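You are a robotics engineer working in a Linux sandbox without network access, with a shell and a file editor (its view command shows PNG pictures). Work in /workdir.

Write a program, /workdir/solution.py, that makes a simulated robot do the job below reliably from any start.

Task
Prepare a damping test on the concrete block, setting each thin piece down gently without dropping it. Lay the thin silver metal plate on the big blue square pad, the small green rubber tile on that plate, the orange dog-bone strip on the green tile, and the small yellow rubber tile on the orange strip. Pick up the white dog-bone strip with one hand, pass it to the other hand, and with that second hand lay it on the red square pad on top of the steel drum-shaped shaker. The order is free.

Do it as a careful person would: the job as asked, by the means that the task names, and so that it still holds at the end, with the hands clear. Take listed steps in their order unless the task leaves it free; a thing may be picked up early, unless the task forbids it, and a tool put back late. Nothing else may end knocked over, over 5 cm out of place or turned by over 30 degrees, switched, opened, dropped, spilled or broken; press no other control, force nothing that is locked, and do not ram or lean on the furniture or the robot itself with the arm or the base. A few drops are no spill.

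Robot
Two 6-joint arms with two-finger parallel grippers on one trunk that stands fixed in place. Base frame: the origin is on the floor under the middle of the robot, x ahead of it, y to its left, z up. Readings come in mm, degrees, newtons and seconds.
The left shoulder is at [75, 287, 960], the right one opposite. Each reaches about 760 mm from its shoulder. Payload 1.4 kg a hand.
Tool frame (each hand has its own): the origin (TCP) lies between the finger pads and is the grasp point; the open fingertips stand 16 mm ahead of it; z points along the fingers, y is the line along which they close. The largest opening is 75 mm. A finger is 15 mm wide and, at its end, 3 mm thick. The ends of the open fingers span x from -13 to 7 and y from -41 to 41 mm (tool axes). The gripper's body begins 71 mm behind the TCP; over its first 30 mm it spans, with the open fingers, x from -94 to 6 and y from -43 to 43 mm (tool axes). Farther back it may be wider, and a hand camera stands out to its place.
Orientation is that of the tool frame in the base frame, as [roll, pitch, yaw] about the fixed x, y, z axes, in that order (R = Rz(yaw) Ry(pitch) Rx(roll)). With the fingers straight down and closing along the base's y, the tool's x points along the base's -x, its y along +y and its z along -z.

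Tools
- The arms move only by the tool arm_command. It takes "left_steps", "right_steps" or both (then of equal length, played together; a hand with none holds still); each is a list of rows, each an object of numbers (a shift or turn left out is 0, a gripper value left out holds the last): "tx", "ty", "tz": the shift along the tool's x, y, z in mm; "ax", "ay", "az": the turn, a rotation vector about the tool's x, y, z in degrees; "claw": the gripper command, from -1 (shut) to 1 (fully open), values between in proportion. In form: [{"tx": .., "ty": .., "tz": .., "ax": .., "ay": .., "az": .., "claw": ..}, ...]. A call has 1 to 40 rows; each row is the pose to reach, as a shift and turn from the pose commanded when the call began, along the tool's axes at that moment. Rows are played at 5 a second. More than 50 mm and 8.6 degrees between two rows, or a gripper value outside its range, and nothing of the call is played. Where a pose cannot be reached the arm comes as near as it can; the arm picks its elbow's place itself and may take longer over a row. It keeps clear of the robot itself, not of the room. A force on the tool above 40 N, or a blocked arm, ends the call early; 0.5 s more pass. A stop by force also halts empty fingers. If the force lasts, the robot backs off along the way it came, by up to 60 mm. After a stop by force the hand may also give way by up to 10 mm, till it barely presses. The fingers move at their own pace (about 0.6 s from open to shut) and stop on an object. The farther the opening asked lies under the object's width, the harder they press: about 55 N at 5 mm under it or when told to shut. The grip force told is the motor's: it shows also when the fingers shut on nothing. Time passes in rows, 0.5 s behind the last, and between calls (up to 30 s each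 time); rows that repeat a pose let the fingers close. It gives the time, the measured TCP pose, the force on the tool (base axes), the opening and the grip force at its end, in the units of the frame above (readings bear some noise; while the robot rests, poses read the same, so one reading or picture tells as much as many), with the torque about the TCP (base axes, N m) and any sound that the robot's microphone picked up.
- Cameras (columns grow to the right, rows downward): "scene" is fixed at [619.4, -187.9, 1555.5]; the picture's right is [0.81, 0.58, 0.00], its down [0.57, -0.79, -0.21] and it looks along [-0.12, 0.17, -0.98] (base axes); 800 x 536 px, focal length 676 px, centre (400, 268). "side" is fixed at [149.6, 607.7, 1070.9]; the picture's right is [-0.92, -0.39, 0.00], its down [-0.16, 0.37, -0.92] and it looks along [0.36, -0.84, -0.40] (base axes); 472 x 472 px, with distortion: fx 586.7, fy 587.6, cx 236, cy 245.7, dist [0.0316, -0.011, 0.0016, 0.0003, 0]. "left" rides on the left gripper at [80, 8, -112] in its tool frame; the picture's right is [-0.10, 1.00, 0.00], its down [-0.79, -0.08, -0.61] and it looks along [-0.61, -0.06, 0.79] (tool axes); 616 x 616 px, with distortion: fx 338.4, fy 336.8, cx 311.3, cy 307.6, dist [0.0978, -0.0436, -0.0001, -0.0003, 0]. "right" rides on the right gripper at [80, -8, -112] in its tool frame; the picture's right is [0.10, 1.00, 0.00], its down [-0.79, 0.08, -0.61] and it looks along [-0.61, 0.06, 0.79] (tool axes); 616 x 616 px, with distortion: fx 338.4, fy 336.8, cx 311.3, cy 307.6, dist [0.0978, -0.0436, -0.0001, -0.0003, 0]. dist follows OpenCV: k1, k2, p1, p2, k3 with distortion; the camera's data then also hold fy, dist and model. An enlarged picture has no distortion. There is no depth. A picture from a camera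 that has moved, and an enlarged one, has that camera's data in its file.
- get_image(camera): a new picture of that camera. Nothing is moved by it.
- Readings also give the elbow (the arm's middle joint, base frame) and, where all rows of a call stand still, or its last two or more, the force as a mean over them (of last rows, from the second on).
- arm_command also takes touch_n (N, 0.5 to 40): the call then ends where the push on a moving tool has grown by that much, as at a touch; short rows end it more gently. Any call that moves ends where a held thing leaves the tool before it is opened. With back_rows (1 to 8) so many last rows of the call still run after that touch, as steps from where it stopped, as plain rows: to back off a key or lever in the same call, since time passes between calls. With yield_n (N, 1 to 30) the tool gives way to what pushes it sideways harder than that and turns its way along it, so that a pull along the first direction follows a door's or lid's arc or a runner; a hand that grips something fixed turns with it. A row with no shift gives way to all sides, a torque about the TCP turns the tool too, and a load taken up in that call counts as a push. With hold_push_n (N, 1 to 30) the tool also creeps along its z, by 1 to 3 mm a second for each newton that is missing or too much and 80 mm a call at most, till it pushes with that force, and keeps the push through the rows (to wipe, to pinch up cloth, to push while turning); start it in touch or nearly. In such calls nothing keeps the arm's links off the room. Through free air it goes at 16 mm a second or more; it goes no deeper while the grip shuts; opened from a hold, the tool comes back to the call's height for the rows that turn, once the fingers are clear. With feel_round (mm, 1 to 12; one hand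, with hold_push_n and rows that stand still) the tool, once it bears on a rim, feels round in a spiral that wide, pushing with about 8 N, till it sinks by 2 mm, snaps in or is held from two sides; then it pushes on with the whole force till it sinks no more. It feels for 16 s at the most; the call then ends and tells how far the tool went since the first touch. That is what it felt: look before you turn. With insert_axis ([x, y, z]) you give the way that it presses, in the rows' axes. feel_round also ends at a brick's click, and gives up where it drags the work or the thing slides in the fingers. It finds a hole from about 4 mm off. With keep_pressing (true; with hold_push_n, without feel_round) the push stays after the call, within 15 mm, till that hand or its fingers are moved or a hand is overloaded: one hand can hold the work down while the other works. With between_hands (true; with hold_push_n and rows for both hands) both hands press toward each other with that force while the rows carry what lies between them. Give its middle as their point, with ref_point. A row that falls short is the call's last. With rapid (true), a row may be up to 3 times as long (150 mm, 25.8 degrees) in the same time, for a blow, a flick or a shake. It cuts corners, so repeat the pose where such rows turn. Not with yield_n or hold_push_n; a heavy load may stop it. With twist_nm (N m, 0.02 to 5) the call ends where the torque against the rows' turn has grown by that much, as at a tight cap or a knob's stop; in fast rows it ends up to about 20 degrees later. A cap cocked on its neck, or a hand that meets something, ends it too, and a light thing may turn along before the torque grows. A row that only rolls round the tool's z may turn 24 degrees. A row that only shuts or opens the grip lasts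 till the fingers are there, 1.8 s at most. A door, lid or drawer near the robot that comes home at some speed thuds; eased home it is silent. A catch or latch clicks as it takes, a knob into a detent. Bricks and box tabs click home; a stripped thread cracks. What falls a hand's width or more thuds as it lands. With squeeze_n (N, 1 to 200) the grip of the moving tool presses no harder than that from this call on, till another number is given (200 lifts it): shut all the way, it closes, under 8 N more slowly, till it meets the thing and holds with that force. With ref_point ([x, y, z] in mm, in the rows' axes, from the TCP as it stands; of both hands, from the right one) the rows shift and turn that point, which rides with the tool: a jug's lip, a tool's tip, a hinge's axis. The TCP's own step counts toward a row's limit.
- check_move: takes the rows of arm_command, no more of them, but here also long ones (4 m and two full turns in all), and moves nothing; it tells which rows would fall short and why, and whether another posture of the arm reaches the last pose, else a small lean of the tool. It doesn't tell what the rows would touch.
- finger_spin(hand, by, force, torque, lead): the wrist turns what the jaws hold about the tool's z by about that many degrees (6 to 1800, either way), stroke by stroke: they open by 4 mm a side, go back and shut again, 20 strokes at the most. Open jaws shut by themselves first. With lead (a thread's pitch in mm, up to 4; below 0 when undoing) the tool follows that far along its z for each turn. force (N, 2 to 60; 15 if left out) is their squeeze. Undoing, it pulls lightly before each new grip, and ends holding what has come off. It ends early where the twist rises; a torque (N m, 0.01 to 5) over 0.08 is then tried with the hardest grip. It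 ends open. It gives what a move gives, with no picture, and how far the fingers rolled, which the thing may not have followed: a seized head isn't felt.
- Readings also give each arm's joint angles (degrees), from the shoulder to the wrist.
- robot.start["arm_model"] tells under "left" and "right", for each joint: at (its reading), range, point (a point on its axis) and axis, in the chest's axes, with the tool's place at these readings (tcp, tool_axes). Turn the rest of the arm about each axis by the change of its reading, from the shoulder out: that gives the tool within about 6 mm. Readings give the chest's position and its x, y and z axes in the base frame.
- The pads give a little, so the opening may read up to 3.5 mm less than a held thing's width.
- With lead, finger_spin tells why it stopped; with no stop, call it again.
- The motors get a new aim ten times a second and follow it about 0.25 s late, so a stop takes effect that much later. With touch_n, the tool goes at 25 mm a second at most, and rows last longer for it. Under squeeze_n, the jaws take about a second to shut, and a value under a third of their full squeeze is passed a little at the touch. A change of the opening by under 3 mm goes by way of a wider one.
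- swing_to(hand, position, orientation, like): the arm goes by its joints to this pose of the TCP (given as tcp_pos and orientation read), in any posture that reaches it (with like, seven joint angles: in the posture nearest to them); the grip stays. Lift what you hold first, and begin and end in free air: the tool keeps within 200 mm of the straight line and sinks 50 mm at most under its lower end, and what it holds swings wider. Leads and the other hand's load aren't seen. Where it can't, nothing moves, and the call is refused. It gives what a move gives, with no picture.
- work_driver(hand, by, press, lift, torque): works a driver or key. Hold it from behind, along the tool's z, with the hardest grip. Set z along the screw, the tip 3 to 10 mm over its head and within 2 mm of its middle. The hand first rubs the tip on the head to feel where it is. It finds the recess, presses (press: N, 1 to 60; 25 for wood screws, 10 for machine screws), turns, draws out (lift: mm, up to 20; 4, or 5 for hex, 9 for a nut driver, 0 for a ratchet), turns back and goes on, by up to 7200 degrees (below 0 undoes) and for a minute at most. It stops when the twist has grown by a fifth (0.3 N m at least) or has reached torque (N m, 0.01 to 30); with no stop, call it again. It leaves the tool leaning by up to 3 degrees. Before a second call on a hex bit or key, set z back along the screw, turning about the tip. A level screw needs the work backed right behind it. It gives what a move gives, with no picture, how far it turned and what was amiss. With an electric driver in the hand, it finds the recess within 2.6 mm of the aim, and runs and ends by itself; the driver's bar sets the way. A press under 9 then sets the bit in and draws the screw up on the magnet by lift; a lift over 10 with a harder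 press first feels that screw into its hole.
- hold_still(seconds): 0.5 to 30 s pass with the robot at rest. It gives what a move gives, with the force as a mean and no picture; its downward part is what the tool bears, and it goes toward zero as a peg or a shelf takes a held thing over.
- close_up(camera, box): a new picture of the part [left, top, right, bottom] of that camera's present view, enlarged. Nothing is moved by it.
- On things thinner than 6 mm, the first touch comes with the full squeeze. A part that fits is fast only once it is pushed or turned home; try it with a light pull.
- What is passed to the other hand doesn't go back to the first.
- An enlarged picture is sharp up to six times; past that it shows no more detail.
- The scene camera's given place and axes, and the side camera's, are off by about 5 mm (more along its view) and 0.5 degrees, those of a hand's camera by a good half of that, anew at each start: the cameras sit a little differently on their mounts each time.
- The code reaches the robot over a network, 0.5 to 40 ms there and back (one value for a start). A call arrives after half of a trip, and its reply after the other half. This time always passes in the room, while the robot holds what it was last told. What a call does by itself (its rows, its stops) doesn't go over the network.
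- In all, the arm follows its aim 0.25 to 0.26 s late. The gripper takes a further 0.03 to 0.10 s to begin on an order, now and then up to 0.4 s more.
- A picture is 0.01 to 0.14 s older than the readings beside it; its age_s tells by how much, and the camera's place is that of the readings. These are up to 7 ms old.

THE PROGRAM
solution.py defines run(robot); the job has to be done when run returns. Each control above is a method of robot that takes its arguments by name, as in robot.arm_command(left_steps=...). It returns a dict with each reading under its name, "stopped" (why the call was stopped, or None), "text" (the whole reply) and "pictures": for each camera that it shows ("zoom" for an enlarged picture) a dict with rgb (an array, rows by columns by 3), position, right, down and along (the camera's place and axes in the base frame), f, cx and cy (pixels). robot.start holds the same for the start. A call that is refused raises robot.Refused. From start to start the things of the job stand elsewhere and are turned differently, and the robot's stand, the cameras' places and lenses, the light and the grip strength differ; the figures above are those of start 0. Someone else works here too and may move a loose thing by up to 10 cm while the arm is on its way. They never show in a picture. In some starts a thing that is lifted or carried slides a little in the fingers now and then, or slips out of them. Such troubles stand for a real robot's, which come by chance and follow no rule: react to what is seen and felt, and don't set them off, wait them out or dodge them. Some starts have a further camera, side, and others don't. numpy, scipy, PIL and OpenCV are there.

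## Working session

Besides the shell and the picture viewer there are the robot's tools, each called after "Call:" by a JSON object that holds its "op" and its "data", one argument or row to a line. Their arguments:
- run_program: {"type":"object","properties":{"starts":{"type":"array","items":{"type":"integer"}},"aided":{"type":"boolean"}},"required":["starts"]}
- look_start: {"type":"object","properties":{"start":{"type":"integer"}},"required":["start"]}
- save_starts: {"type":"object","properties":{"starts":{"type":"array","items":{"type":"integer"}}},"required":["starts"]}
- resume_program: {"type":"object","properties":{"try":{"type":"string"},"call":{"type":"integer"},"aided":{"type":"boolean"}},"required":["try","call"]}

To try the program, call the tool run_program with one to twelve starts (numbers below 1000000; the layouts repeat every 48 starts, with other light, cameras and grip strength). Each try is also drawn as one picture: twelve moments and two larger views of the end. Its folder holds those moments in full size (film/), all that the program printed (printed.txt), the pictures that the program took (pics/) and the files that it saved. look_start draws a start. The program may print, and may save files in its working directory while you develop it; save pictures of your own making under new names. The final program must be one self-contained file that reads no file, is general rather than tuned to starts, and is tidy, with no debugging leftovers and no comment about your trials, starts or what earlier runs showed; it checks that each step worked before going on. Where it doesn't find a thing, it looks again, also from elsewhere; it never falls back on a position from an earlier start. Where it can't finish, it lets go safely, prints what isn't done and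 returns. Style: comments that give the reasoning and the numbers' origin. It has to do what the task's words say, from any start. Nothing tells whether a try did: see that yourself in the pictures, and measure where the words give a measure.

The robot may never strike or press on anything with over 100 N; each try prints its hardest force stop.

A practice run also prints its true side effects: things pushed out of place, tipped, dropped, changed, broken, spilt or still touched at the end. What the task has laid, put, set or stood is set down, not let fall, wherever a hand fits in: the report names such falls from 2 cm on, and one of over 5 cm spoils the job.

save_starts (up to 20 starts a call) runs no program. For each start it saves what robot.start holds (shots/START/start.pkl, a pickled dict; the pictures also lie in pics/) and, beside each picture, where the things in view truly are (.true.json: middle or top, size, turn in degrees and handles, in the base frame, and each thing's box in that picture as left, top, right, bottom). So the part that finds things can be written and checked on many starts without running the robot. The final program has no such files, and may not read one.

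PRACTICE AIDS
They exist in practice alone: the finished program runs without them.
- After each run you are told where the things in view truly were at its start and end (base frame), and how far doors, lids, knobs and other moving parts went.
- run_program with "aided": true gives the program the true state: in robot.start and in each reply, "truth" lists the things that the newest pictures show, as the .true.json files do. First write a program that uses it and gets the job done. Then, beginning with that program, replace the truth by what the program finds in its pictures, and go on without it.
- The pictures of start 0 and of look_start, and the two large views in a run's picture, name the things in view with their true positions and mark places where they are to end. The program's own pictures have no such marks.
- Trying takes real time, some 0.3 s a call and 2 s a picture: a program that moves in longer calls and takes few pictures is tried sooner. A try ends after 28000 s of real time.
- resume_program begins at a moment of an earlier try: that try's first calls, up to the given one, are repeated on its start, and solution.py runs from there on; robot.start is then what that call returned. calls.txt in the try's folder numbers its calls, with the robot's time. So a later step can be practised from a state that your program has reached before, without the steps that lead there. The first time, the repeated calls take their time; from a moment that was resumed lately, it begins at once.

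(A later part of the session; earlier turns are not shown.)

Call:
{"op": "run_program", "data": {
  "starts": [34,38,36,39,40,41,42,43,44,45,46,47]
}}

```text
start 34: the program ran to its end; ended at 236 s after 123 calls; force stops 0; side effects: none; picture: runs/016_start34/film.png
truly, at the start (base frame, mm): shim middle [391.0, -154.0, 551.0], turned -141.0 degrees; impact pad middle [395.0, 0.0, 560.0], turned -91.0 degrees; rubber sample middle [442.0, 135.0, 558.0], turned -154.0 degrees; tensile coupon middle [644.0, 125.0, 553.0], turned -88.0 degrees; tensile coupon middle [550.0, 145.0, 553.0], turned 0.0 degrees; impact pad middle [620.0, -120.0, 896.0], turned -90.0 degrees; rubber sample middle [485.0, 25.0, 580.0], turned -90.0 degrees; specimen shaker table middle [623.0, -124.0, 868.0], slid to -0.0 (shut -5.0, open 5.0)
truly, at the end (base frame, mm): shim middle [397.0, -2.0, 571.0], turned -140.0 degrees; impact pad middle [395.0, 0.0, 560.0], turned -91.0 degrees; rubber sample middle [398.0, -2.0, 580.0], turned 142.0 degrees; tensile coupon middle [400.0, -5.0, 591.0], turned -39.0 degrees; tensile coupon middle [549.0, 58.0, 553.0], turned 2.0 degrees; impact pad middle [620.0, -120.0, 896.0], turned -90.0 degrees; rubber sample middle [403.0, -5.0, 602.0], turned -124.0 degrees; sweep controller power switch middle [402.0, -456.0, 616.0], turned to -0.0 degrees (shut 0.0, open 44.0); sweep controller level dial middle [407.0, -530.0, 619.0], turned to 0.0 degrees (shut 0.0, open 100.0); right wing middle [728.0, 518.0, 979.0], turned to 0.0 degrees (shut -5.0, open 5.0); specimen shaker table middle [623.0, -124.0, 868.0], slid to -0.0 (shut -5.0, open 5.0); sweep controller start button middle [412.0, -604.0, 617.0],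 slid to -0.0 (shut 0.0, open 3.0)
truly, parts that move: specimen shaker table slides from -5 (shut) to 5 (open) mm: -0 at the start, -0 to -0 on the way, -0 at the end; sweep controller power switch turns from 0 (shut) to 44 (open) degrees: -0 at the start, -0 to -0 on the way, -0 at the end; sweep controller level dial turns from 0 (shut) to 100 (open) degrees: 0 at the start, 0 to 0 on the way, 0 at the end; grey cooling blower speed dial turns from 0 (shut) to 100 (open) degrees: 0 at the start, 0 to 0 on the way, 0 at the end; right wing turns from -5 (shut) to 5 (open) degrees: 0 at the start, 0 to 0 on the way, 0 at the end; sweep controller start button slides from 0 (shut) to 3 (open) mm: -0 at the start, -0 to -0 on the way, -0 at the end
Setback: the white piece is gone from its place.
Setback: the fingers shut to 0 mm on the white piece.
Setback: no hand can take the white piece.
Setback: no hand can take the white piece.
Setback: no hand can take the white piece.
Setback: no hand can take the white piece.
Setback: no hand can take the white piece.
Setback: no hand can take the white piece.
Setback: no hand can take the white piece.
Setback: no hand can take the white piece.
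Setback: no hand can take the white piece.
Setback: no hand can take the white piece.
Setback: no hand can take the white piece.
Setback: no hand can take the white piece.
Setback: no hand can take the white piece.
Setback: no hand can take the white piece.
Not done: the white piece does not lie on the red one.
calls 123 looks 43 cpu 64

start 38: the program ran to its end; ended at 268 s after 149 calls; force stops 0; side effects: none; picture: runs/016_start38/film.png
truly, at the start (base frame, mm): shim middle [264.0, -368.0, 551.0], turned -166.0 degrees; impact pad middle [371.0, -279.0, 560.0], turned -135.0 degrees; rubber sample middle [454.0, -167.0, 558.0], turned 52.0 degrees; tensile coupon middle [549.0, -342.0, 553.0], turned -47.0 degrees; tensile coupon middle [529.0, -238.0, 553.0], turned -48.0 degrees; impact pad middle [424.0, -523.0, 896.0], turned -135.0 degrees; rubber sample middle [431.0, -325.0, 580.0], turned -135.0 degrees; specimen shaker table middle [424.0, -528.0, 868.0], slid to -0.0 (shut -5.0, open 5.0)
truly, at the end (base frame, mm): shim middle [372.0, -277.0, 571.0], turned -170.0 degrees; impact pad middle [371.0, -277.0, 560.0], turned -135.0 degrees; rubber sample middle [373.0, -277.0, 580.0], turned 11.0 degrees; tensile coupon middle [375.0, -277.0, 591.0], turned 0.0 degrees; tensile coupon middle [431.0, -526.0, 909.0], turned 149.0 degrees; impact pad middle [424.0, -523.0, 896.0], turned -135.0 degrees; rubber sample middle [378.0, -279.0, 602.0], turned -132.0 degrees; specimen shaker table middle [424.0, -528.0, 868.0], slid to -0.1 (shut -5.0, open 5.0)
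truly, parts that move: specimen shaker table slides from -5 (shut) to 5 (open) mm: -0 at the start, -0.4 to -0 on the way, -0.1 at the end; sweep controller level dial turns from 0 (shut) to 100 (open) degrees: 0 at the start, 0 to 0 on the way, 0 at the end; grey cooling blower speed dial turns from 0 (shut) to 100 (open) degrees: 0 at the start, 0 to 0 on the way, 0 at the end
Setback: the white piece is not to be seen in its place.
Setback: the orange piece is gone from its place.
Done: the stack stands on the blue pad and the white strip lies on the red pad.
calls 149 looks 53 cpu 59

start 36: the program ran to its end; ended at 264 s after 139 calls; force stops 0; side effects: none; picture: runs/016_start36/film.png
truly, at the start (base frame, mm): shim middle [390.0, -172.0, 551.0], turned -1.0 degrees; impact pad middle [428.0, -93.0, 560.0], turned -2.0 degrees; rubber sample middle [437.0, 146.0, 558.0], turned -97.0 degrees; tensile coupon middle [515.0, 74.0, 553.0], turned 22.0 degrees; tensile coupon middle [596.0, 148.0, 553.0], turned -169.0 degrees; impact pad middle [620.0, -120.0, 896.0], turned -90.0 degrees; rubber sample middle [485.0, 25.0, 580.0], turned -90.0 degrees; specimen shaker table middle [623.0, -124.0, 868.0], slid to -0.0 (shut -5.0, open 5.0)
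truly, at the end (base frame, mm): shim middle [429.0, -92.0, 571.0], turned 91.0 degrees; impact pad middle [428.0, -93.0, 560.0], turned -2.0 degrees; rubber sample middle [430.0, -92.0, 580.0], turned -139.0 degrees; tensile coupon middle [431.0, -92.0, 591.0], turned 41.0 degrees; tensile coupon middle [625.0, -119.0, 909.0], turned 10.0 degrees; impact pad middle [620.0, -120.0, 896.0], turned -90.0 degrees; rubber sample middle [432.0, -90.0, 602.0], turned -49.0 degrees; sweep controller power switch middle [402.0, -456.0, 616.0], turned to -0.0 degrees (shut 0.0, open 44.0); sweep controller level dial middle [407.0, -530.0, 619.0], turned to 0.0 degrees (shut 0.0, open 100.0); right wing middle [728.0, 518.0, 979.0], turned to 0.0 degrees (shut -5.0, open 5.0); specimen shaker table middle [623.0, -124.0, 868.0], slid to -0.0 (shut -5.0, open 5.0); sweep controller start button middle [412.0, -604.0, 617.0], slid to -0.0 (shut 0.0, open 3.0)
truly, parts that move: specimen shaker table slides from -5 (shut) to 5 (open) mm: -0 at the start, -0.1 to -0 on the way, -0 at the end; sweep controller power switch turns from 0 (shut) to 44 (open) degrees: -0 at the start, -0 to -0 on the way, -0 at the end; sweep controller level dial turns from 0 (shut) to 100 (open) degrees: 0 at the start, 0 to 0 on the way, 0 at the end; sweep controller start button slides from 0 (shut) to 3 (open) mm: -0 at the start, -0 to -0 on the way, -0 at the end; grey cooling blower speed dial turns from 0 (shut) to 100 (open) degrees: 0 at the start, 0 to 0 on the way, 0 at the end; right wing turns from -5 (shut) to 5 (open) degrees: 0 at the start, 0 to 0 on the way, 0 at the end
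Done: the stack stands on the blue pad and the white strip lies on the red pad.
calls 139 looks 50 cpu 57

start 39: the program ran to its end; ended at 271 s after 147 calls; force stops 0; side effects: none; picture: runs/016_start39/film.png
truly, at the start (base frame, mm): shim middle [520.0, -174.0, 551.0], turned -29.0 degrees; impact pad middle [430.0, -76.0, 560.0], turned 22.0 degrees; rubber sample middle [390.0, 21.0, 558.0], turned 121.0 degrees; tensile coupon middle [545.0, 168.0, 553.0], turned -125.0 degrees; tensile coupon middle [489.0, 205.0, 553.0], turned -115.0 degrees; impact pad middle [665.0, 0.0, 896.0], turned -45.0 degrees; rubber sample middle [467.0, 7.0, 580.0], turned -45.0 degrees; right wing middle [289.0, 528.0, 979.0], turned to 0.0 degrees (shut -5.0, open 5.0)
truly, at the end (base frame, mm): shim middle [432.0, -74.0, 571.0], turned 0.0 degrees; impact pad middle [430.0, -76.0, 560.0], turned 22.0 degrees; rubber sample middle [434.0, -73.0, 580.0], turned 30.0 degrees; tensile coupon middle [438.0, -77.0, 591.0], turned 140.0 degrees; tensile coupon middle [667.0, 2.0, 909.0], turned 30.0 degrees; impact pad middle [665.0, 0.0, 896.0], turned -45.0 degrees; rubber sample middle [439.0, -78.0, 602.0], turned -130.0 degrees; right wing middle [289.0, 528.0, 979.0], turned to 0.0 degrees (shut -5.0, open 5.0); right aileron middle [586.0, 419.0, 966.0], turned to -0.0 degrees (shut -20.0, open 20.0); specimen shaker table middle [670.0, 0.0, 868.0], slid to -0.1 (shut -5.0, open 5.0)
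truly, parts that move: right wing turns from -5 (shut) to 5 (open) degrees: 0 at the start, 0 to 0 on the way, 0 at the end; grey cooling blower speed dial turns from 0 (shut) to 100 (open) degrees: 0 at the start, 0 to 0 on the way, 0 at the end; specimen shaker table slides from -5 (shut) to 5 (open) mm: -0 at the start, -0.1 to -0 on the way, -0.1 at the end; right aileron turns from -20 (shut) to 20 (open) degrees: -0 at the start, -0 to -0 on the way, -0 at the end; sweep controller level dial turns from 0 (shut) to 100 (open) degrees: 0 at the start, 0 to 0 on the way, 0 at the end; sweep controller power switch turns from 0 (shut) to 44 (open) degrees: -0 at the start, -0 to -0 on the way, -0 at the end
Done: the stack stands on the blue pad and the white strip lies on the red pad.
calls 147 looks 49 cpu 49

start 40: the program ran to its end; ended at 261 s after 144 calls; force stops 0; side effects: none; picture: runs/016_start40/film.png
truly, at the start (base frame, mm): shim middle [540.0, -164.0, 551.0], turned -101.0 degrees; impact pad middle [421.0, -53.0, 560.0], turned -45.0 degrees; rubber sample middle [351.0, 67.0, 558.0], turned 11.0 degrees; tensile coupon middle [542.0, 168.0, 553.0], turned 61.0 degrees; tensile coupon middle [452.0, 166.0, 553.0], turned 45.0 degrees; impact pad middle [665.0, 0.0, 896.0], turned -45.0 degrees; rubber sample middle [467.0, 7.0, 580.0], turned -45.0 degrees; right wing middle [289.0, 528.0, 979.0], turned to 0.0 degrees (shut -5.0, open 5.0); specimen shaker table middle [670.0, 0.0, 868.0], slid to -0.0 (shut -5.0, open 5.0)
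truly, at the end (base frame, mm): shim middle [423.0, -52.0, 571.0], turned -139.0 degrees; impact pad middle [421.0, -53.0, 560.0], turned -45.0 degrees; rubber sample middle [425.0, -54.0, 580.0], turned 49.0 degrees; tensile coupon middle [427.0, -55.0, 591.0], turned -39.0 degrees; tensile coupon middle [665.0, -1.0, 909.0], turned -148.0 degrees; impact pad middle [665.0, 0.0, 896.0], turned -45.0 degrees; rubber sample middle [428.0, -55.0, 602.0], turned -129.0 degrees; right wing middle [289.0, 528.0, 979.0], turned to 0.0 degrees (shut -5.0, open 5.0); specimen shaker table middle [670.0, 0.0, 868.0], slid to -0.0 (shut -5.0, open 5.0)
truly, parts that move: right wing turns from -5 (shut) to 5 (open) degrees: 0 at the start, 0 to 0 on the way, 0 at the end; specimen shaker table slides from -5 (shut) to 5 (open) mm: -0 at the start, -0.1 to -0 on the way, -0 at the end; right aileron turns from -20 (shut) to 20 (open) degrees: -0 at the start, -0 to -0 on the way, -0 at the end; sweep controller power switch turns from 0 (shut) to 44 (open) degrees: -0 at the start, -0 to -0 on the way, -0 at the end; grey cooling blower speed dial turns from 0 (shut) to 100 (open) degrees: 0 at the start, 0 to 0 on the way, 0 at the end
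Done: the stack stands on the blue pad and the white strip lies on the red pad.
calls 144 looks 49 cpu 50

start 41: the program ran to its end; ended at 283 s after 158 calls; force stops 0; side effects: none; picture: runs/016_start41/film.png
truly, at the start (base frame, mm): shim middle [413.0, -217.0, 551.0], turned -88.0 degrees; impact pad middle [410.0, -35.0, 560.0], turned -90.0 degrees; rubber sample middle [428.0, 104.0, 558.0], turned 3.0 degrees; tensile coupon middle [596.0, 24.0, 553.0], turned 178.0 degrees; tensile coupon middle [550.0, 95.0, 553.0], turned 0.0 degrees; impact pad middle [620.0, -170.0, 896.0], turned -90.0 degrees; rubber sample middle [485.0, -25.0, 580.0], turned -90.0 degrees; specimen shaker table middle [623.0, -174.0, 868.0], slid to -0.0 (shut -5.0, open 5.0)
truly, at the end (base frame, mm): shim middle [412.0, -34.0, 571.0], turned -140.0 degrees; impact pad middle [410.0, -35.0, 560.0], turned -90.0 degrees; rubber sample middle [412.0, -35.0, 580.0], turned -49.0 degrees; tensile coupon middle [413.0, -35.0, 591.0], turned 131.0 degrees; tensile coupon middle [623.0, -169.0, 909.0], turned -170.0 degrees; impact pad middle [620.0, -170.0, 896.0], turned -90.0 degrees; rubber sample middle [416.0, -38.0, 602.0], turned -48.0 degrees; specimen shaker table middle [623.0, -174.0, 868.0], slid to -0.0 (shut -5.0, open 5.0); right wing middle [728.0, 468.0, 979.0], turned to 0.0 degrees (shut -5.0, open 5.0); sweep controller power switch middle [402.0, -506.0, 616.0], turned to -0.0 degrees (shut 0.0, open 44.0); sweep controller level dial middle [407.0, -580.0, 619.0], turned to 0.0 degrees (shut 0.0, open 100.0)
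truly, parts that move: specimen shaker table slides from -5 (shut) to 5 (open) mm: -0 at the start, -0.2 to -0 on the way, -0 at the end; sweep controller power switch turns from 0 (shut) to 44 (open) degrees: -0 at the start, -0 to -0 on the way, -0 at the end; sweep controller level dial turns from 0 (shut) to 100 (open) degrees: 0 at the start, 0 to 0 on the way, 0 at the end; grey cooling blower speed dial turns from 0 (shut) to 100 (open) degrees: 0 at the start, 0 to 0 on the way, 0 at the end; right wing turns from -5 (shut) to 5 (open) degrees: 0 at the start, 0 to 0 on the way, 0 at the end; aircraft propeller turns from 0 (shut) to 360 (open) degrees: -0 at the start, -0 to -0 on the way, -0 at the end; sweep controller start button slides from 0 (shut) to 3 (open) mm: -0 at the start, -0 to -0 on the way, -0 at the end
Setback: the yellow piece is gone from its place.
Done: the stack stands on the blue pad and the white strip lies on the red pad.
calls 158 looks 55 cpu 55

start 42: the program ran to its end; ended at 257 s after 148 calls; force stops 0; side effects: none; picture: runs/016_start42/film.png
truly, at the start (base frame, mm): shim middle [497.0, -105.0, 551.0], turned -66.0 degrees; impact pad middle [405.0, -47.0, 560.0], turned 33.0 degrees; rubber sample middle [349.0, 57.0, 558.0], turned -72.0 degrees; tensile coupon middle [478.0, 130.0, 553.0], turned -134.0 degrees; tensile coupon middle [489.0, 217.0, 553.0], turned -133.0 degrees; impact pad middle [665.0, 0.0, 896.0], turned -45.0 degrees; rubber sample middle [467.0, 7.0, 580.0], turned -45.0 degrees; right wing middle [289.0, 528.0, 979.0], turned to 0.0 degrees (shut -5.0, open 5.0); right aileron middle [586.0, 419.0, 966.0], turned to -0.0 degrees (shut -20.0, open 20.0);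 specimen shaker table middle [670.0, 0.0, 868.0], slid to -0.0 (shut -5.0, open 5.0)
truly, at the end (base frame, mm): shim middle [407.0, -45.0, 571.0], turned 79.0 degrees; impact pad middle [404.0, -47.0, 560.0], turned 32.0 degrees; rubber sample middle [407.0, -46.0, 580.0], turned -140.0 degrees; tensile coupon middle [409.0, -45.0, 591.0], turned -170.0 degrees; tensile coupon middle [668.0, 1.0, 909.0], turned 30.0 degrees; impact pad middle [665.0, 0.0, 896.0], turned -45.0 degrees; rubber sample middle [411.0, -46.0, 602.0], turned -79.0 degrees; right wing middle [289.0, 528.0, 979.0], turned to 0.0 degrees (shut -5.0, open 5.0); specimen shaker table middle [670.0, 0.0, 868.0], slid to -0.0 (shut -5.0, open 5.0)
truly, parts that move: right wing turns from -5 (shut) to 5 (open) degrees: 0 at the start, 0 to 0 on the way, 0 at the end; right aileron turns from -20 (shut) to 20 (open) degrees: -0 at the start, -0 to -0 on the way, -0 at the end; specimen shaker table slides from -5 (shut) to 5 (open) mm: -0 at the start, -0.2 to -0 on the way, -0 at the end; sweep controller power switch turns from 0 (shut) to 44 (open) degrees: -0 at the start, -0 to -0 on the way, -0 at the end; grey cooling blower speed dial turns from 0 (shut) to 100 (open) degrees: 0 at the start, 0 to 0 on the way, 0 at the end
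Done: the stack stands on the blue pad and the white strip lies on the red pad.
calls 148 looks 51 cpu 52

start 43: the program ran to its end; ended at 650 s after 343 calls; force stops 0; side effects: pad was pushed out of place; picture: runs/016_start43/film.png
truly, at the start (base frame, mm): shim middle [424.0, -75.0, 551.0], turned -38.0 degrees; impact pad middle [410.0, 15.0, 560.0], turned -90.0 degrees; rubber sample middle [424.0, 95.0, 558.0], turned -89.0 degrees; tensile coupon middle [673.0, 96.0, 553.0], turned 6.0 degrees; tensile coupon middle [524.0, 78.0, 553.0], turned -161.0 degrees; impact pad middle [620.0, -120.0, 896.0], turned -90.0 degrees; rubber sample middle [485.0, 25.0, 580.0], turned -90.0 degrees; specimen shaker table middle [623.0, -124.0, 868.0], slid to -0.0 (shut -5.0, open 5.0)
truly, at the end (base frame, mm): shim middle [411.0, 13.0, 571.0], turned -60.0 degrees; impact pad middle [410.0, 15.0, 560.0], turned -90.0 degrees; rubber sample middle [412.0, 12.0, 580.0], turned -119.0 degrees; tensile coupon middle [414.0, 12.0, 591.0], turned -39.0 degrees; tensile coupon middle [428.0, -334.0, 553.0], turned -40.0 degrees; impact pad middle [694.0, -117.0, 886.0], turned -71.0 degrees; rubber sample middle [415.0, 10.0, 602.0], turned -39.0 degrees; sweep controller power switch middle [402.0, -456.0, 616.0], turned to -0.0 degrees (shut 0.0, open 44.0); sweep controller level dial middle [407.0, -530.0, 619.0], turned to 0.0 degrees (shut 0.0, open 100.0); right wing middle [728.0, 518.0, 979.0], turned to 0.0 degrees (shut -5.0, open 5.0); specimen shaker table middle [623.0, -124.0, 868.0], slid to -0.0 (shut -5.0, open 5.0); sweep controller start button middle [412.0, -604.0, 617.0], slid to -0.0 (shut 0.0, open 3.0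)
truly, parts that move: specimen shaker table slides from -5 (shut) to 5 (open) mm: -0 at the start, -0.3 to -0 on the way, -0 at the end; sweep controller power switch turns from 0 (shut) to 44 (open) degrees: -0 at the start, -0 to -0 on the way, -0 at the end; sweep controller level dial turns from 0 (shut) to 100 (open) degrees: 0 at the start, 0 to 0 on the way, 0 at the end; grey cooling blower speed dial turns from 0 (shut) to 100 (open) degrees: 0 at the start, 0 to 0 on the way, 0 at the end; right wing turns from -5 (shut) to 5 (open) degrees: 0 at the start, 0 to 0 on the way, 0 at the end; sweep controller start button slides from 0 (shut) to 3 (open) mm: -0 at the start, -0 to -0 on the way, -0 at the end
Setback: the white piece did not come to rest in its place.
Setback: the red piece is gone from its place.
Setback: the red piece is gone from its place.
Setback: the red piece is not to be seen in its place.
Setback: the white piece did not come to rest in its place.
Setback: the red piece is not to be seen in its place.
Setback: the red piece is not to be seen in its place.
Setback: the red piece is not to be seen in its place.
Setback: the red piece was not found.
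Setback: the red piece was not found.
Setback: the red piece was not found.
Setback: the red piece was not found.
Setback: the red piece was not found.
Not done: the white piece does not lie on the red one.
calls 343 looks 119 cpu 151

start 44: the program ran to its end; ended at 239 s after 135 calls; force stops 0; side effects: none; picture: runs/016_start44/film.png
truly, at the start (base frame, mm): shim middle [582.0, -152.0, 551.0], turned -21.0 degrees; impact pad middle [421.0, -65.0, 560.0], turned -117.0 degrees; rubber sample middle [375.0, 14.0, 558.0], turned 92.0 degrees; tensile coupon middle [528.0, 199.0, 553.0], turned -23.0 degrees; tensile coupon middle [461.0, 112.0, 553.0], turned -144.0 degrees; impact pad middle [665.0, 0.0, 896.0], turned -45.0 degrees; rubber sample middle [467.0, 7.0, 580.0], turned -45.0 degrees; right wing middle [289.0, 528.0, 979.0], turned to 0.0 degrees (shut -5.0, open 5.0); right aileron middle [587.0, 419.0, 966.0], turned to -0.0 degrees (shut -20.0, open 20.0); specimen shaker table middle [670.0, -1.0, 868.0], slid to -0.0 (shut -5.0, open 5.0)
truly, at the end (base frame, mm): shim middle [423.0, -65.0, 571.0], turned 31.0 degrees; impact pad middle [422.0, -65.0, 560.0], turned -117.0 degrees; rubber sample middle [425.0, -65.0, 580.0], turned 30.0 degrees; tensile coupon middle [425.0, -67.0, 591.0], turned -40.0 degrees; tensile coupon middle [662.0, -2.0, 909.0], turned 30.0 degrees; impact pad middle [665.0, 0.0, 896.0], turned -45.0 degrees; rubber sample middle [428.0, -70.0, 602.0], turned -127.0 degrees; right wing middle [289.0, 528.0, 979.0], turned to 0.0 degrees (shut -5.0, open 5.0); right aileron middle [587.0, 419.0, 966.0], turned to -0.0 degrees (shut -20.0, open 20.0); specimen shaker table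 middle [670.0, -1.0, 868.0], slid to -0.0 (shut -5.0, open 5.0)
truly, parts that move: right wing turns from -5 (shut) to 5 (open) degrees: 0 at the start, 0 to 0 on the way, 0 at the end; right aileron turns from -20 (shut) to 20 (open) degrees: -0 at the start, -0 to -0 on the way, -0 at the end; specimen shaker table slides from -5 (shut) to 5 (open) mm: -0 at the start, -0.1 to -0 on the way, -0 at the end; grey cooling blower speed dial turns from 0 (shut) to 100 (open) degrees: 0 at the start, 0 to 0 on the way, 0 at the end; sweep controller power switch turns from 0 (shut) to 44 (open) degrees: -0 at the start, -0 to -0 on the way, -0 at the end; sweep controller level dial turns from 0 (shut) to 100 (open) degrees: 0 at the start, 0 to 0 on the way, 0 at the end; sweep controller start button slides from 0 (shut) to 3 (open) mm: -0 at the start, -0 to -0 on the way, -0 at the end
Done: the stack stands on the blue pad and the white strip lies on the red pad.
calls 135 looks 49 cpu 50

start 45: the program ran to its end; ended at 305 s after 176 calls; force stops 0; side effects: none; picture: runs/016_start45/film.png
truly, at the start (base frame, mm): shim middle [526.0, -103.0, 551.0], turned -97.0 degrees; impact pad middle [403.0, -44.0, 560.0], turned 52.0 degrees; rubber sample middle [325.0, 40.0, 558.0], turned 177.0 degrees; tensile coupon middle [529.0, 147.0, 553.0], turned 59.0 degrees; tensile coupon middle [428.0, 138.0, 553.0], turned 45.0 degrees; impact pad middle [665.0, 0.0, 896.0], turned -45.0 degrees; rubber sample middle [467.0, 7.0, 580.0], turned -45.0 degrees; right wing middle [289.0, 528.0, 979.0], turned to 0.0 degrees (shut -5.0, open 5.0)
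truly, at the end (base frame, mm): shim middle [403.0, -44.0, 571.0], turned -140.0 degrees; impact pad middle [403.0, -44.0, 560.0], turned 52.0 degrees; rubber sample middle [406.0, -48.0, 580.0], turned 139.0 degrees; tensile coupon middle [404.0, -48.0, 591.0], turned 129.0 degrees; tensile coupon middle [670.0, 2.0, 909.0], turned -150.0 degrees; impact pad middle [665.0, 0.0, 896.0], turned -45.0 degrees; rubber sample middle [403.0, -46.0, 602.0], turned -136.0 degrees; right wing middle [289.0, 528.0, 979.0], turned to 0.0 degrees (shut -5.0, open 5.0); specimen shaker table middle [670.0, -1.0, 868.0], slid to -0.0 (shut -5.0, open 5.0)
truly, parts that move: right wing turns from -5 (shut) to 5 (open) degrees: 0 at the start, 0 to 0 on the way, 0 at the end; grey cooling blower speed dial turns from 0 (shut) to 100 (open) degrees: 0 at the start, 0 to 0 on the way, 0 at the end; specimen shaker table slides from -5 (shut) to 5 (open) mm: -0 at the start, -0.1 to -0 on the way, -0 at the end; right aileron turns from -20 (shut) to 20 (open) degrees: -0 at the start, -0 to -0 on the way, -0 at the end; sweep controller power switch turns from 0 (shut) to 44 (open) degrees: -0 at the start, -0 to -0 on the way, -0 at the end; sweep controller level dial turns from 0 (shut) to 100 (open) degrees: 0 at the start, 0 to 0 on the way, 0 at the end
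Setback: the yellow piece is gone from its place.
Setback: the yellow piece is gone from its place.
Setback: the yellow piece is gone from its place.
Done: the stack stands on the blue pad and the white strip lies on the red pad.
calls 176 looks 63 cpu 63

start 46: the program ran to its end; ended at 287 s after 159 calls; force stops 0; side effects: none; picture: runs/016_start46/film.png
truly, at the start (base frame, mm): shim middle [674.0, -228.0, 551.0], turned 122.0 degrees; impact pad middle [473.0, 66.0, 560.0], turned 140.0 degrees; rubber sample middle [428.0, -13.0, 558.0], turned -19.0 degrees; tensile coupon middle [594.0, 201.0, 553.0], turned -34.0 degrees; tensile coupon middle [537.0, 157.0, 553.0], turned 156.0 degrees; impact pad middle [735.0, 0.0, 896.0], turned -45.0 degrees; rubber sample middle [537.0, 7.0, 580.0], turned -45.0 degrees; right wing middle [360.0, 528.0, 979.0], turned to 0.0 degrees (shut -5.0, open 5.0)
truly, at the end (base frame, mm): shim middle [477.0, 70.0, 571.0], turned 132.0 degrees; impact pad middle [474.0, 66.0, 560.0], turned 140.0 degrees; rubber sample middle [478.0, 69.0, 580.0], turned -30.0 degrees; tensile coupon middle [478.0, 68.0, 591.0], turned -29.0 degrees; tensile coupon middle [737.0, 1.0, 909.0], turned 40.0 degrees; impact pad middle [735.0, 0.0, 896.0], turned -45.0 degrees; rubber sample middle [480.0, 69.0, 602.0], turned -111.0 degrees; right wing middle [360.0, 528.0, 979.0], turned to 0.0 degrees (shut -5.0, open 5.0); right aileron middle [657.0, 419.0, 966.0], turned to -0.0 degrees (shut -20.0, open 20.0)
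truly, parts that move: right wing turns from -5 (shut) to 5 (open) degrees: 0 at the start, 0 to 0 on the way, 0 at the end; specimen shaker table slides from -5 (shut) to 5 (open) mm: -0 at the start, -0.1 to -0 on the way, -0.1 at the end; grey cooling blower speed dial turns from 0 (shut) to 100 (open) degrees: 0 at the start, 0 to 0 on the way, 0 at the end; right aileron turns from -20 (shut) to 20 (open) degrees: -0 at the start, -0 to -0 on the way, -0 at the end; sweep controller power switch turns from 0 (shut) to 44 (open) degrees: -0 at the start, -0 to -0 on the way, -0 at the end; sweep controller level dial turns from 0 (shut) to 100 (open) degrees: 0 at the start, 0 to 0 on the way, 0 at the end
Done: the stack stands on the blue pad and the white strip lies on the red pad.
calls 159 looks 53 cpu 49

start 47: the program ran to its end; ended at 246 s after 137 calls; force stops 0; side effects: none; picture: runs/016_start47/film.png
truly, at the start (base frame, mm): shim middle [406.0, -141.0, 551.0], turned 180.0 degrees; impact pad middle [352.0, 68.0, 560.0], turned -109.0 degrees; rubber sample middle [368.0, 203.0, 558.0], turned -165.0 degrees; tensile coupon middle [486.0, 126.0, 553.0], turned 174.0 degrees; tensile coupon middle [524.0, 210.0, 553.0], turned 176.0 degrees; impact pad middle [570.0, -70.0, 896.0], turned -90.0 degrees; rubber sample middle [435.0, 75.0, 580.0], turned -90.0 degrees; specimen shaker table middle [573.0, -74.0, 868.0], slid to -0.0 (shut -5.0, open 5.0); sweep controller power switch middle [352.0, -406.0, 616.0], turned to -0.0 degrees (shut 0.0, open 44.0); sweep controller level dial middle [357.0, -480.0, 619.0], turned to 0.0 degrees (shut 0.0, open 100.0); sweep controller start button middle [362.0,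 -554.0, 617.0], slid to -0.0 (shut 0.0, open 3.0)
truly, at the end (base frame, mm): shim middle [353.0, 70.0, 571.0], turned -130.0 degrees; impact pad middle [352.0, 68.0, 560.0], turned -109.0 degrees; rubber sample middle [355.0, 71.0, 580.0], turned -131.0 degrees; tensile coupon middle [356.0, 71.0, 591.0], turned 129.0 degrees; tensile coupon middle [573.0, -69.0, 909.0], turned 9.0 degrees; impact pad middle [570.0, -70.0, 896.0], turned -90.0 degrees; rubber sample middle [356.0, 71.0, 602.0], turned -140.0 degrees; sweep controller power switch middle [352.0, -406.0, 616.0], turned to -0.0 degrees (shut 0.0, open 44.0); right wing middle [678.0, 569.0, 979.0], turned to 0.0 degrees (shut -5.0, open 5.0); sweep controller level dial middle [357.0, -480.0, 619.0], turned to 0.0 degrees (shut 0.0, open 100.0); sweep controller start button middle [362.0, -554.0, 617.0], slid to -0.0 (shut 0.0, open 3.0); specimen shaker table middle [573.0, -74.0, 868.0], slid to -0.0 (shut -5.0, open 5.0)
truly, parts that move: specimen shaker table slides from -5 (shut) to 5 (open) mm: -0 at the start, -0.2 to -0 on the way, -0 at the end; sweep controller power switch turns from 0 (shut) to 44 (open) degrees: -0 at the start, -0 to -0 on the way, -0 at the end; sweep controller level dial turns from 0 (shut) to 100 (open) degrees: 0 at the start, 0 to 0 on the way, 0 at the end; sweep controller start button slides from 0 (shut) to 3 (open) mm: -0 at the start, -0 to -0 on the way, -0 at the end; right wing turns from -5 (shut) to 5 (open) degrees: 0 at the start, 0 to 0 on the way, 0 at the end; grey cooling blower speed dial turns from 0 (shut) to 100 (open) degrees: 0 at the start, 0 to 0 on the way, 0 at the end
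Done: the stack stands on the blue pad and the white strip lies on the red pad.
calls 137 looks 49 cpu 50
```

```bash
cd /workdir && sed -n '4,85p' runs/016_start43/trace.txt | grep -v "PRINT" | cut -c1-250 | sed 's/  */ /g'
```

```text
[ 2 1.6] == pick white left {'heading': 0.0, 'along': 0.0, 'tilt': 30.0, 'lean': -8.0, 'skew': 0.0}
[ 2 1.6] path least99 0.0s kind0 ends99,99
[ 3 22.2] move r len327 miss[ 1. 0.4 -1.3][-0. 0.3 -0.1] F[ 2.4 -0.1 1.5] w75.1
[ 3 22.2] path least27 0.0s kind1 ends99,27
[ 4 26.4] move l len476 miss[-0.5 -1.3 0.5][0.1 0. 0.1] F[-0.8 -0.2 0.6] w21.0
[ 5 26.4] look3S l bl1.0/0.2 gr1.0/0.6 ye1.0/0.8 or1.0/0.1 wh1.0/0.8 bo0.7/0.2 tip[498. 102.2 581.3] d[12.4 7.1 4.7 -0.2 -0.1 0.3] 0.9s
[ 6 30.1] move l len40 miss[0.3 1.5 1.2][-0. 0.2 -0.1] F[ 0.7 -1.2 -0.4] w21.0
[ 7 30.1] look4 l bl1.0/0.2 gr1.0/0.5 ye0.9/1.0 or1.0/0.3 wh0.8/0.9 bo0.6/0.1 tip[518.6 74.9 565.2] d[-0.7 1.1 1.4 -0.2 0. -0.1] 0.4s
[ 8 32.4] move l len3 miss[0. 0.8 0.2][-0.2 -0.1 0.1] F[-0.7 0.6 0.6] w21.0
[ 9 34.7] move l len12 miss[-0.6 -0.4 -0.1][0. 0.1 0.1] F[-4.2 2.1 3.6] w21.0
[ 10 35.7] touch l borne True calls2 miss[-0.8 -0.6 -0.3] F[-6.7 3.9 6.9]
[ 11 35.7] look5 l bl1.0/0.2 gr0.9/0.5 ye0.9/1.0 or1.0/0.3 wh0.9/0.9 tip[517.9 72.3 552. ] d[-1.2 0.4 0.3 -0.1 -0.1 -0.1] 0.3s
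[ 12 37.3] grip l 0 -> 6.8 55.4N moved[ 4.1 -1.7 1.3]
[ 13 40.0] move l len36 miss[-3.1 1.4 -4.6][-0.3 0.3 0.4] F[ 0.1 0.3 -0.2] w6.8
[ 14 40.0] look6 l gr1.0/0.4 ye0.7/1.0 bo0.8/0.2 *wh0.9/0.5 tip[524.8 78. 578.4] d[ 0.9 -0.7 0.1 0.1 0. 0. ] dhold[ 2.4 0.1 2. 1. 0. -0.1] off[ -93.2 205.1 -329. ] lev[-0.1 -7. ] 0.4s
[ 14 40.0] == hand_over white left
[ 14 40.0] handover (np.float64(0.7), array([430., 90., 625.]), -105, 180, -48, np.float64(70.0))
[ 14 40.0] path least7 0.6s kind1 ends7,50
[ 15 47.9] move l len504 miss[-0.8 1.8 -1.4][ 0.3 0.1 -0.1] F[ 1. -0.5 -0.5] w6.8
[ 16 47.9] look7S l bl0.9/0.6 gr1.0/0.7 ye0.9/1.0 pl1.0/0.8 bo0.9/0.3 *wh0.9/0.5 tip[428.8 95. 625.9] d[-1.3 -0.9 -0.1 0.1 -0.2 0.2] dhold[ 0. 0. 0.2 0.4 -0.3 0.1] off[-193.4 217.5 -281.2] lev[0.5 0.1] 0.7s
[ 16 47.9] path least36 0.0s kind0 ends99,41
[ 17 53.9] move r len529 miss[ 1. -0.7 2.3][ 0.1 -0.3 -0.5] F[ 1. 0.3 -0.1] w43.5
[ 18 53.9] look8S r bl1.0/0.7 gr0.9/0.5 ye0.8/1.0 wh0.6/0.5 tip[403.3 -5. 640.8] d[ 4. -0.4 -7. 0.8 0.1 -0.6] 0.8s
[ 19 57.3] move r len34 miss[ 2.1 -0.4 1.2][ 0.2 -0.1 -0.2] F[-0.7 0.6 -1.5] w43.5
[ 20 57.3] look9 r bl0.9/0.6 gr1.0/0.5 ye0.8/1.0 wh0.9/0.5 tip[413.6 23.7 631. ] d[ 1.3 -0.6 -1.3 0.1 0.2 0.2] 0.3s
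[ 21 59.4] move r len5 miss[ 0.9 0. -0.6][-0.2 -0.1 -0.2] F[ 0.1 0.1 -1. ] w43.5
[ 22 61.6] move r len18 miss[-0.4 -0.3 -0.4][ 0. 0.1 -0.1] F[-0.1 1. -0.4] w43.5
[ 23 61.6] look10 r bl1.0/0.6 gr1.0/0.5 ye0.8/1.0 wh0.9/0.7 tip[415.7 43.7 622.6] d[ 0.5 0.5 0. -0.2 0.1 -0. ] 0.4s
[ 24 63.8] move r len3 miss[-0.8 -1.3 0.6][-0. 0.1 0.3] F[0.3 0.5 1.4] w43.5
[ 25 65.5] move r len2 miss[-0.6 -1.1 0. ][ 0.1 -0. -0.2] F[ 0.8 0. -1. ] w43.5
[ 26 66.7] grip r 0 -> 22.8 54.8N moved[-0.2 0.2 -0. ]
[ 27 67.8] grip l 24.0 -> 23.6 0.1N moved[ 0.7 -0.1 0.1]
[ 28 70.2] move l len45 miss[-1.8 0.3 -1.1][ 0.3 -0.1 -0.2] F[0.9 0.5 0.1] w23.6
[ 28 70.2] path least33 0.0s kind0 ends33,99
[ 29 77.0] move l len502 miss[ 1.3 -0.1 -3.4][-0.1 0.2 0. ] F[1.5 0.8 0. ] w23.6
[ 30 77.0] look11S r bl1.0/0.6 gr0.9/0.5 ye0.8/1.0 *wh0.9/0.8 tip[415.4 40.6 623.1] d[-0.3 -0.3 -0.1 0. 0. 0. ] dhold[ 1.1 -0.1 0.3 0.3 0. 0.1] off[-193.4 213.2 -282.1] lev[-0. 1.4] 0.6s
[ 30 77.0] == lay white right
[ 30 77.0] path least24 1.2s kind2 ends24,30
[ 31 84.8] move r len550 miss[-2.7 -0.1 -4.3][ 0.1 0.7 -0.1] F[ 0.7 -0.1 -1.2] w22.8
[ 32 84.8] look12S r re1.0/0.8 *wh0.5/1.0 tip[ 574.2 -128.5 931.9] d[-3. 5.4 3.9 -0.6 -0.4 0.2] dhold[ 0.1 -0.2 -0.4 -0.1 -0. 0.2] fits(6, 1) off[ 0.8 7.9 26.1] lev[ 0.3 -0.3] 1.0s
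[ 33 87.9] move r len20 miss[ 0.8 0. -0.2][-0.1 0.2 0.1] F[ 1.8 1.1 -1.1] w22.8
[ 34 87.9] look13 r re0.9/0.6 *wh0.6/0.8 tip[ 573.6 -135.4 912. ] d[-0.2 0. 0. 0. 0. -0.1] dhold[-0. 0. 0. -0. 0. -0.] fits(6, 1) off[ 0.3 -0.4 6.2] lev[0.3 0.1] 0.8s
[ 35 90.5] move r len2 miss[-0.4 -0.3 -1.1][ 0.1 0.3 -0.1] F[-1.3 -1. -0.1] w22.8
[ 36 92.3] move r len4 miss[ 0.9 -0.9 -0.1][ 0.2 0.2 -0. ] F[-0.6 -0.2 1.2] w22.8
[ 37 93.2] touch r borne True calls2 miss[ 2.1 -0.7 -0.3] F[-0.6 0.9 1.7]
[ 38 94.0] relax r by[ 0.2 -0.3 0.4] lag[ 0.2 -0.4 -0.1 -1.4 -0.6 0.8]
[ 39 94.0] look14 r re0.9/0.4 *wh1.0/0.2 tip[ 574.5 -135.3 905.5] d[-0.2 0.7 -0.2 -0. -0. -0. ] dhold[ 1.3 0. 6.2 0.2 6.4 -0.1] fits(6, 1) off[-0.1 -0.6 6.3] lev[-6.6 0.1] 0.7s
[ 40 97.5] move r len26 miss[1.4 1.1 1.9][-0.1 -0.7 0.2] F[1.5 0.2 0.2] w22.6
[ 41 97.5] look15 r re1.0/0.8 *wh0.7/0.7 tip[ 575.5 -134.9 912.9] d[-0.2 -1. 0.3 0.1 -0. 0. ] dhold[ 0.4 0.1 -0.1 0. -0.1 -0.1] fits(6, 4) off[ 1. -0.3 8.8] lev[-0.6 -0.1] 0.8s
[ 42 100.1] move r len3 miss[1.5 0.3 3.9][ 0.1 -0.6 0.1] F[-1.7 -0.9 0.2] w22.6
[ 43 101.8] move r len4 miss[1.2 0.4 3.6][ 0. -0.8 0.2] F[-0.2 0.1 -0.9] w22.6
[ 44 103.6] move r len4 miss[1.4 0.3 3.6][ 0. -0.6 0.2] F[-3.7 -1.3 0.1] w22.6
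[ 45 105.5] move r len9 miss[3.5 1.4 6.8][-0.1 -1.4 0.3] F[-1.4 -0.5 2.8] w22.6
[ 47 107.4] touch r borne True calls3 miss[6.4 1.9 5.6] F[-1. -0.2 2.9]
[ 48 108.2] relax r by[0.1 0.9 0.6] lag[ 0.2 0.7 -0.3 2. 0. 0.6]
[ 49 108.2] look16 r re1.0/0.8 *wh0.8/0.7 tip[ 580.5 -130.5 910.2] d[-0.4 1.6 0.4 -0.2 -0. -0.1] dhold[ 0.3 0.2 14.1 0.4 13.2 -0.3] fits(6, 1) off[ 5.1 4. 21.5] lev[-15.3 -0.1] 0.9s
[ 50 113.2] move r len62 miss[ 8.6 4.1 11.7][-0.4 -2.7 0.6] F[-3.4 -1.2 0.2] w22.6
[ 51 113.2] look17 r re0.7/0.8 *wh0.8/0.6 tip[ 581. -130.5 927.6] d[-0.6 1. 0.3 -0. -0.2 0. ] dhold[ 0.6 -0.3 -0.2 -0.2 -0.5 0.3] off[ 7.7 4.6 28.3] lev[-2.4 -1. ] 0.3s
[ 52 115.5] move r len16 miss[ 9.6 3.8 13.4][-0.4 -2.9 0.6] F[0.4 0. 2.3] w22.6
[ 53 117.4] move r len16 miss[10. 3.4 13.2][-0.4 -3.1 0.5] F[-1.4 0.1 0.6] w22.6
[ 54 119.4] move r len16 miss[10.4 3.4 12.4][-0.4 -3.3 0.5] F[-1.8 -0.5 -1.4] w22.6
[ 55 122.1] move r len20 miss[10.4 4.1 16.1][-0.5 -3.5 0.5] F[-3.2 -0.9 4.4] w22.6
[ 59 125.9] touch r borne True calls5 miss[14.4 4.4 13.5] F[1.3 0.7 5.7]
[ 60 126.7] relax r by[0.5 1.4 0.7] lag[ 0. 2.8 2.5 2. 0.1 -0.3]
[ 61 126.7] look18 r re0.8/0.8 *wh0.7/0.7 tip[ 587.1 -129.9 921.9] d[ 0.4 -0.4 0.1 0.1 -0.1 -0. ] dhold[-0.3 -0. 0.2 -0. 0.3 0. ] off[13.8 4.9 25. ] lev[-5.4 -0.7] 0.3s
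[ 62 129.4] move r len22 miss[5.3 2.4 5.9][-0.3 -1.5 0.2] F[-1.4 -0.7 0.3] w22.6
[ 63 129.4] look19 r re0.6/0.8 *wh0.9/0.7 tip[ 578.6 -133.3 928.9] d[-1.1 -0.6 0.1 0.1 -0.1 0.1] dhold[-0.2 -0.2 -0.8 0.1 -0.8 0.1] off[ 6. 2. 28.] lev[-0.8 -0.2] 0.3s
[ 64 131.5] move r len10 miss[6.1 2.5 6.9][-0.3 -1.9 0.2] F[ 2.2 0.4 -0.2] w22.6
[ 65 133.2] move r len9 miss[7. 0.4 6.6][-0.2 -2.1 0.4] F[2.5 1.5 0.1] w22.6
[ 66 135.0] move r len9 miss[6.7 1.6 6.8][-0.1 -1.9 0.4] F[2.9 1.7 2.3] w22.6
[ 67 137.3] move r len13 miss[ 6.9 2.3 10.2][-0.2 -2.2 0.1] F[-1.4 -0.6 2.9] w22.6
[ 69 139.2] touch r borne True calls3 miss[8.1 2.7 8.7] F[0.6 0. 5.8]
[ 70 139.9] relax r by[ 0.9 -0.3 0.9] lag[ 0.1 3. 3.6 3.1 -0.2 -0.3]
[ 71 139.9] look20 r re0.6/0.8 *wh0.8/0.5 tip[ 581. -132.8 924.5] d[ 0.2 0.2 0.3 -0. 0. 0. ] dhold[ 0. -0.3 -0.3 0. -0.3 0.3] off[ 8.2 2.5 25.3] lev[-2.9 -0.3] 0.3s
[ 72 142.2] move r len12 miss[3. 0.3 4.9][-0.2 -1.1 0.3] F[-2.8 -1.3 -0.1] w22.6
[ 73 142.2] look21 r re0.7/0.8 *wh0.9/0.7 tip[ 575.7 -134.7 927.8] d[-0.9 0.4 0.1 -0. -0.1 0. ] dhold[-0.1 0.1 -0.9 0.1 -0.8 -0.1] off[ 3.3 0.5 26.4] lev[-0.5 -0.2] 0.3s
[ 74 144.4] move r len8 miss[5.8 1.3 5.1][-0.1 -1.8 0.3] F[-0.5 -0.4 0.8] w22.6
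[ 75 146.1] move r len7 miss[5.2 1.6 5.4][-0.1 -1.4 0.1] F[2.5 1.4 1.5] w22.6
[ 76 147.9] move r len7 miss[5.1 2. 5.1][-0.1 -1.8 0.2] F[6.5 2. 1.6] w22.6
[ 77 150.0] move r len11 miss[6.3 0.4 8.5][-0.2 -2.1 0.5] F[-2.8 -1.3 2.8] w22.6
[ 79 151.9] touch r borne True calls3 miss[6.8 0.9 7.7] F[-3.3 -0.2 4.5]
[ 80 152.7] relax r by[0.2 0.9 0.9] lag[ 0.1 3.6 3.2 4.1 -0.2 -0.5]
```

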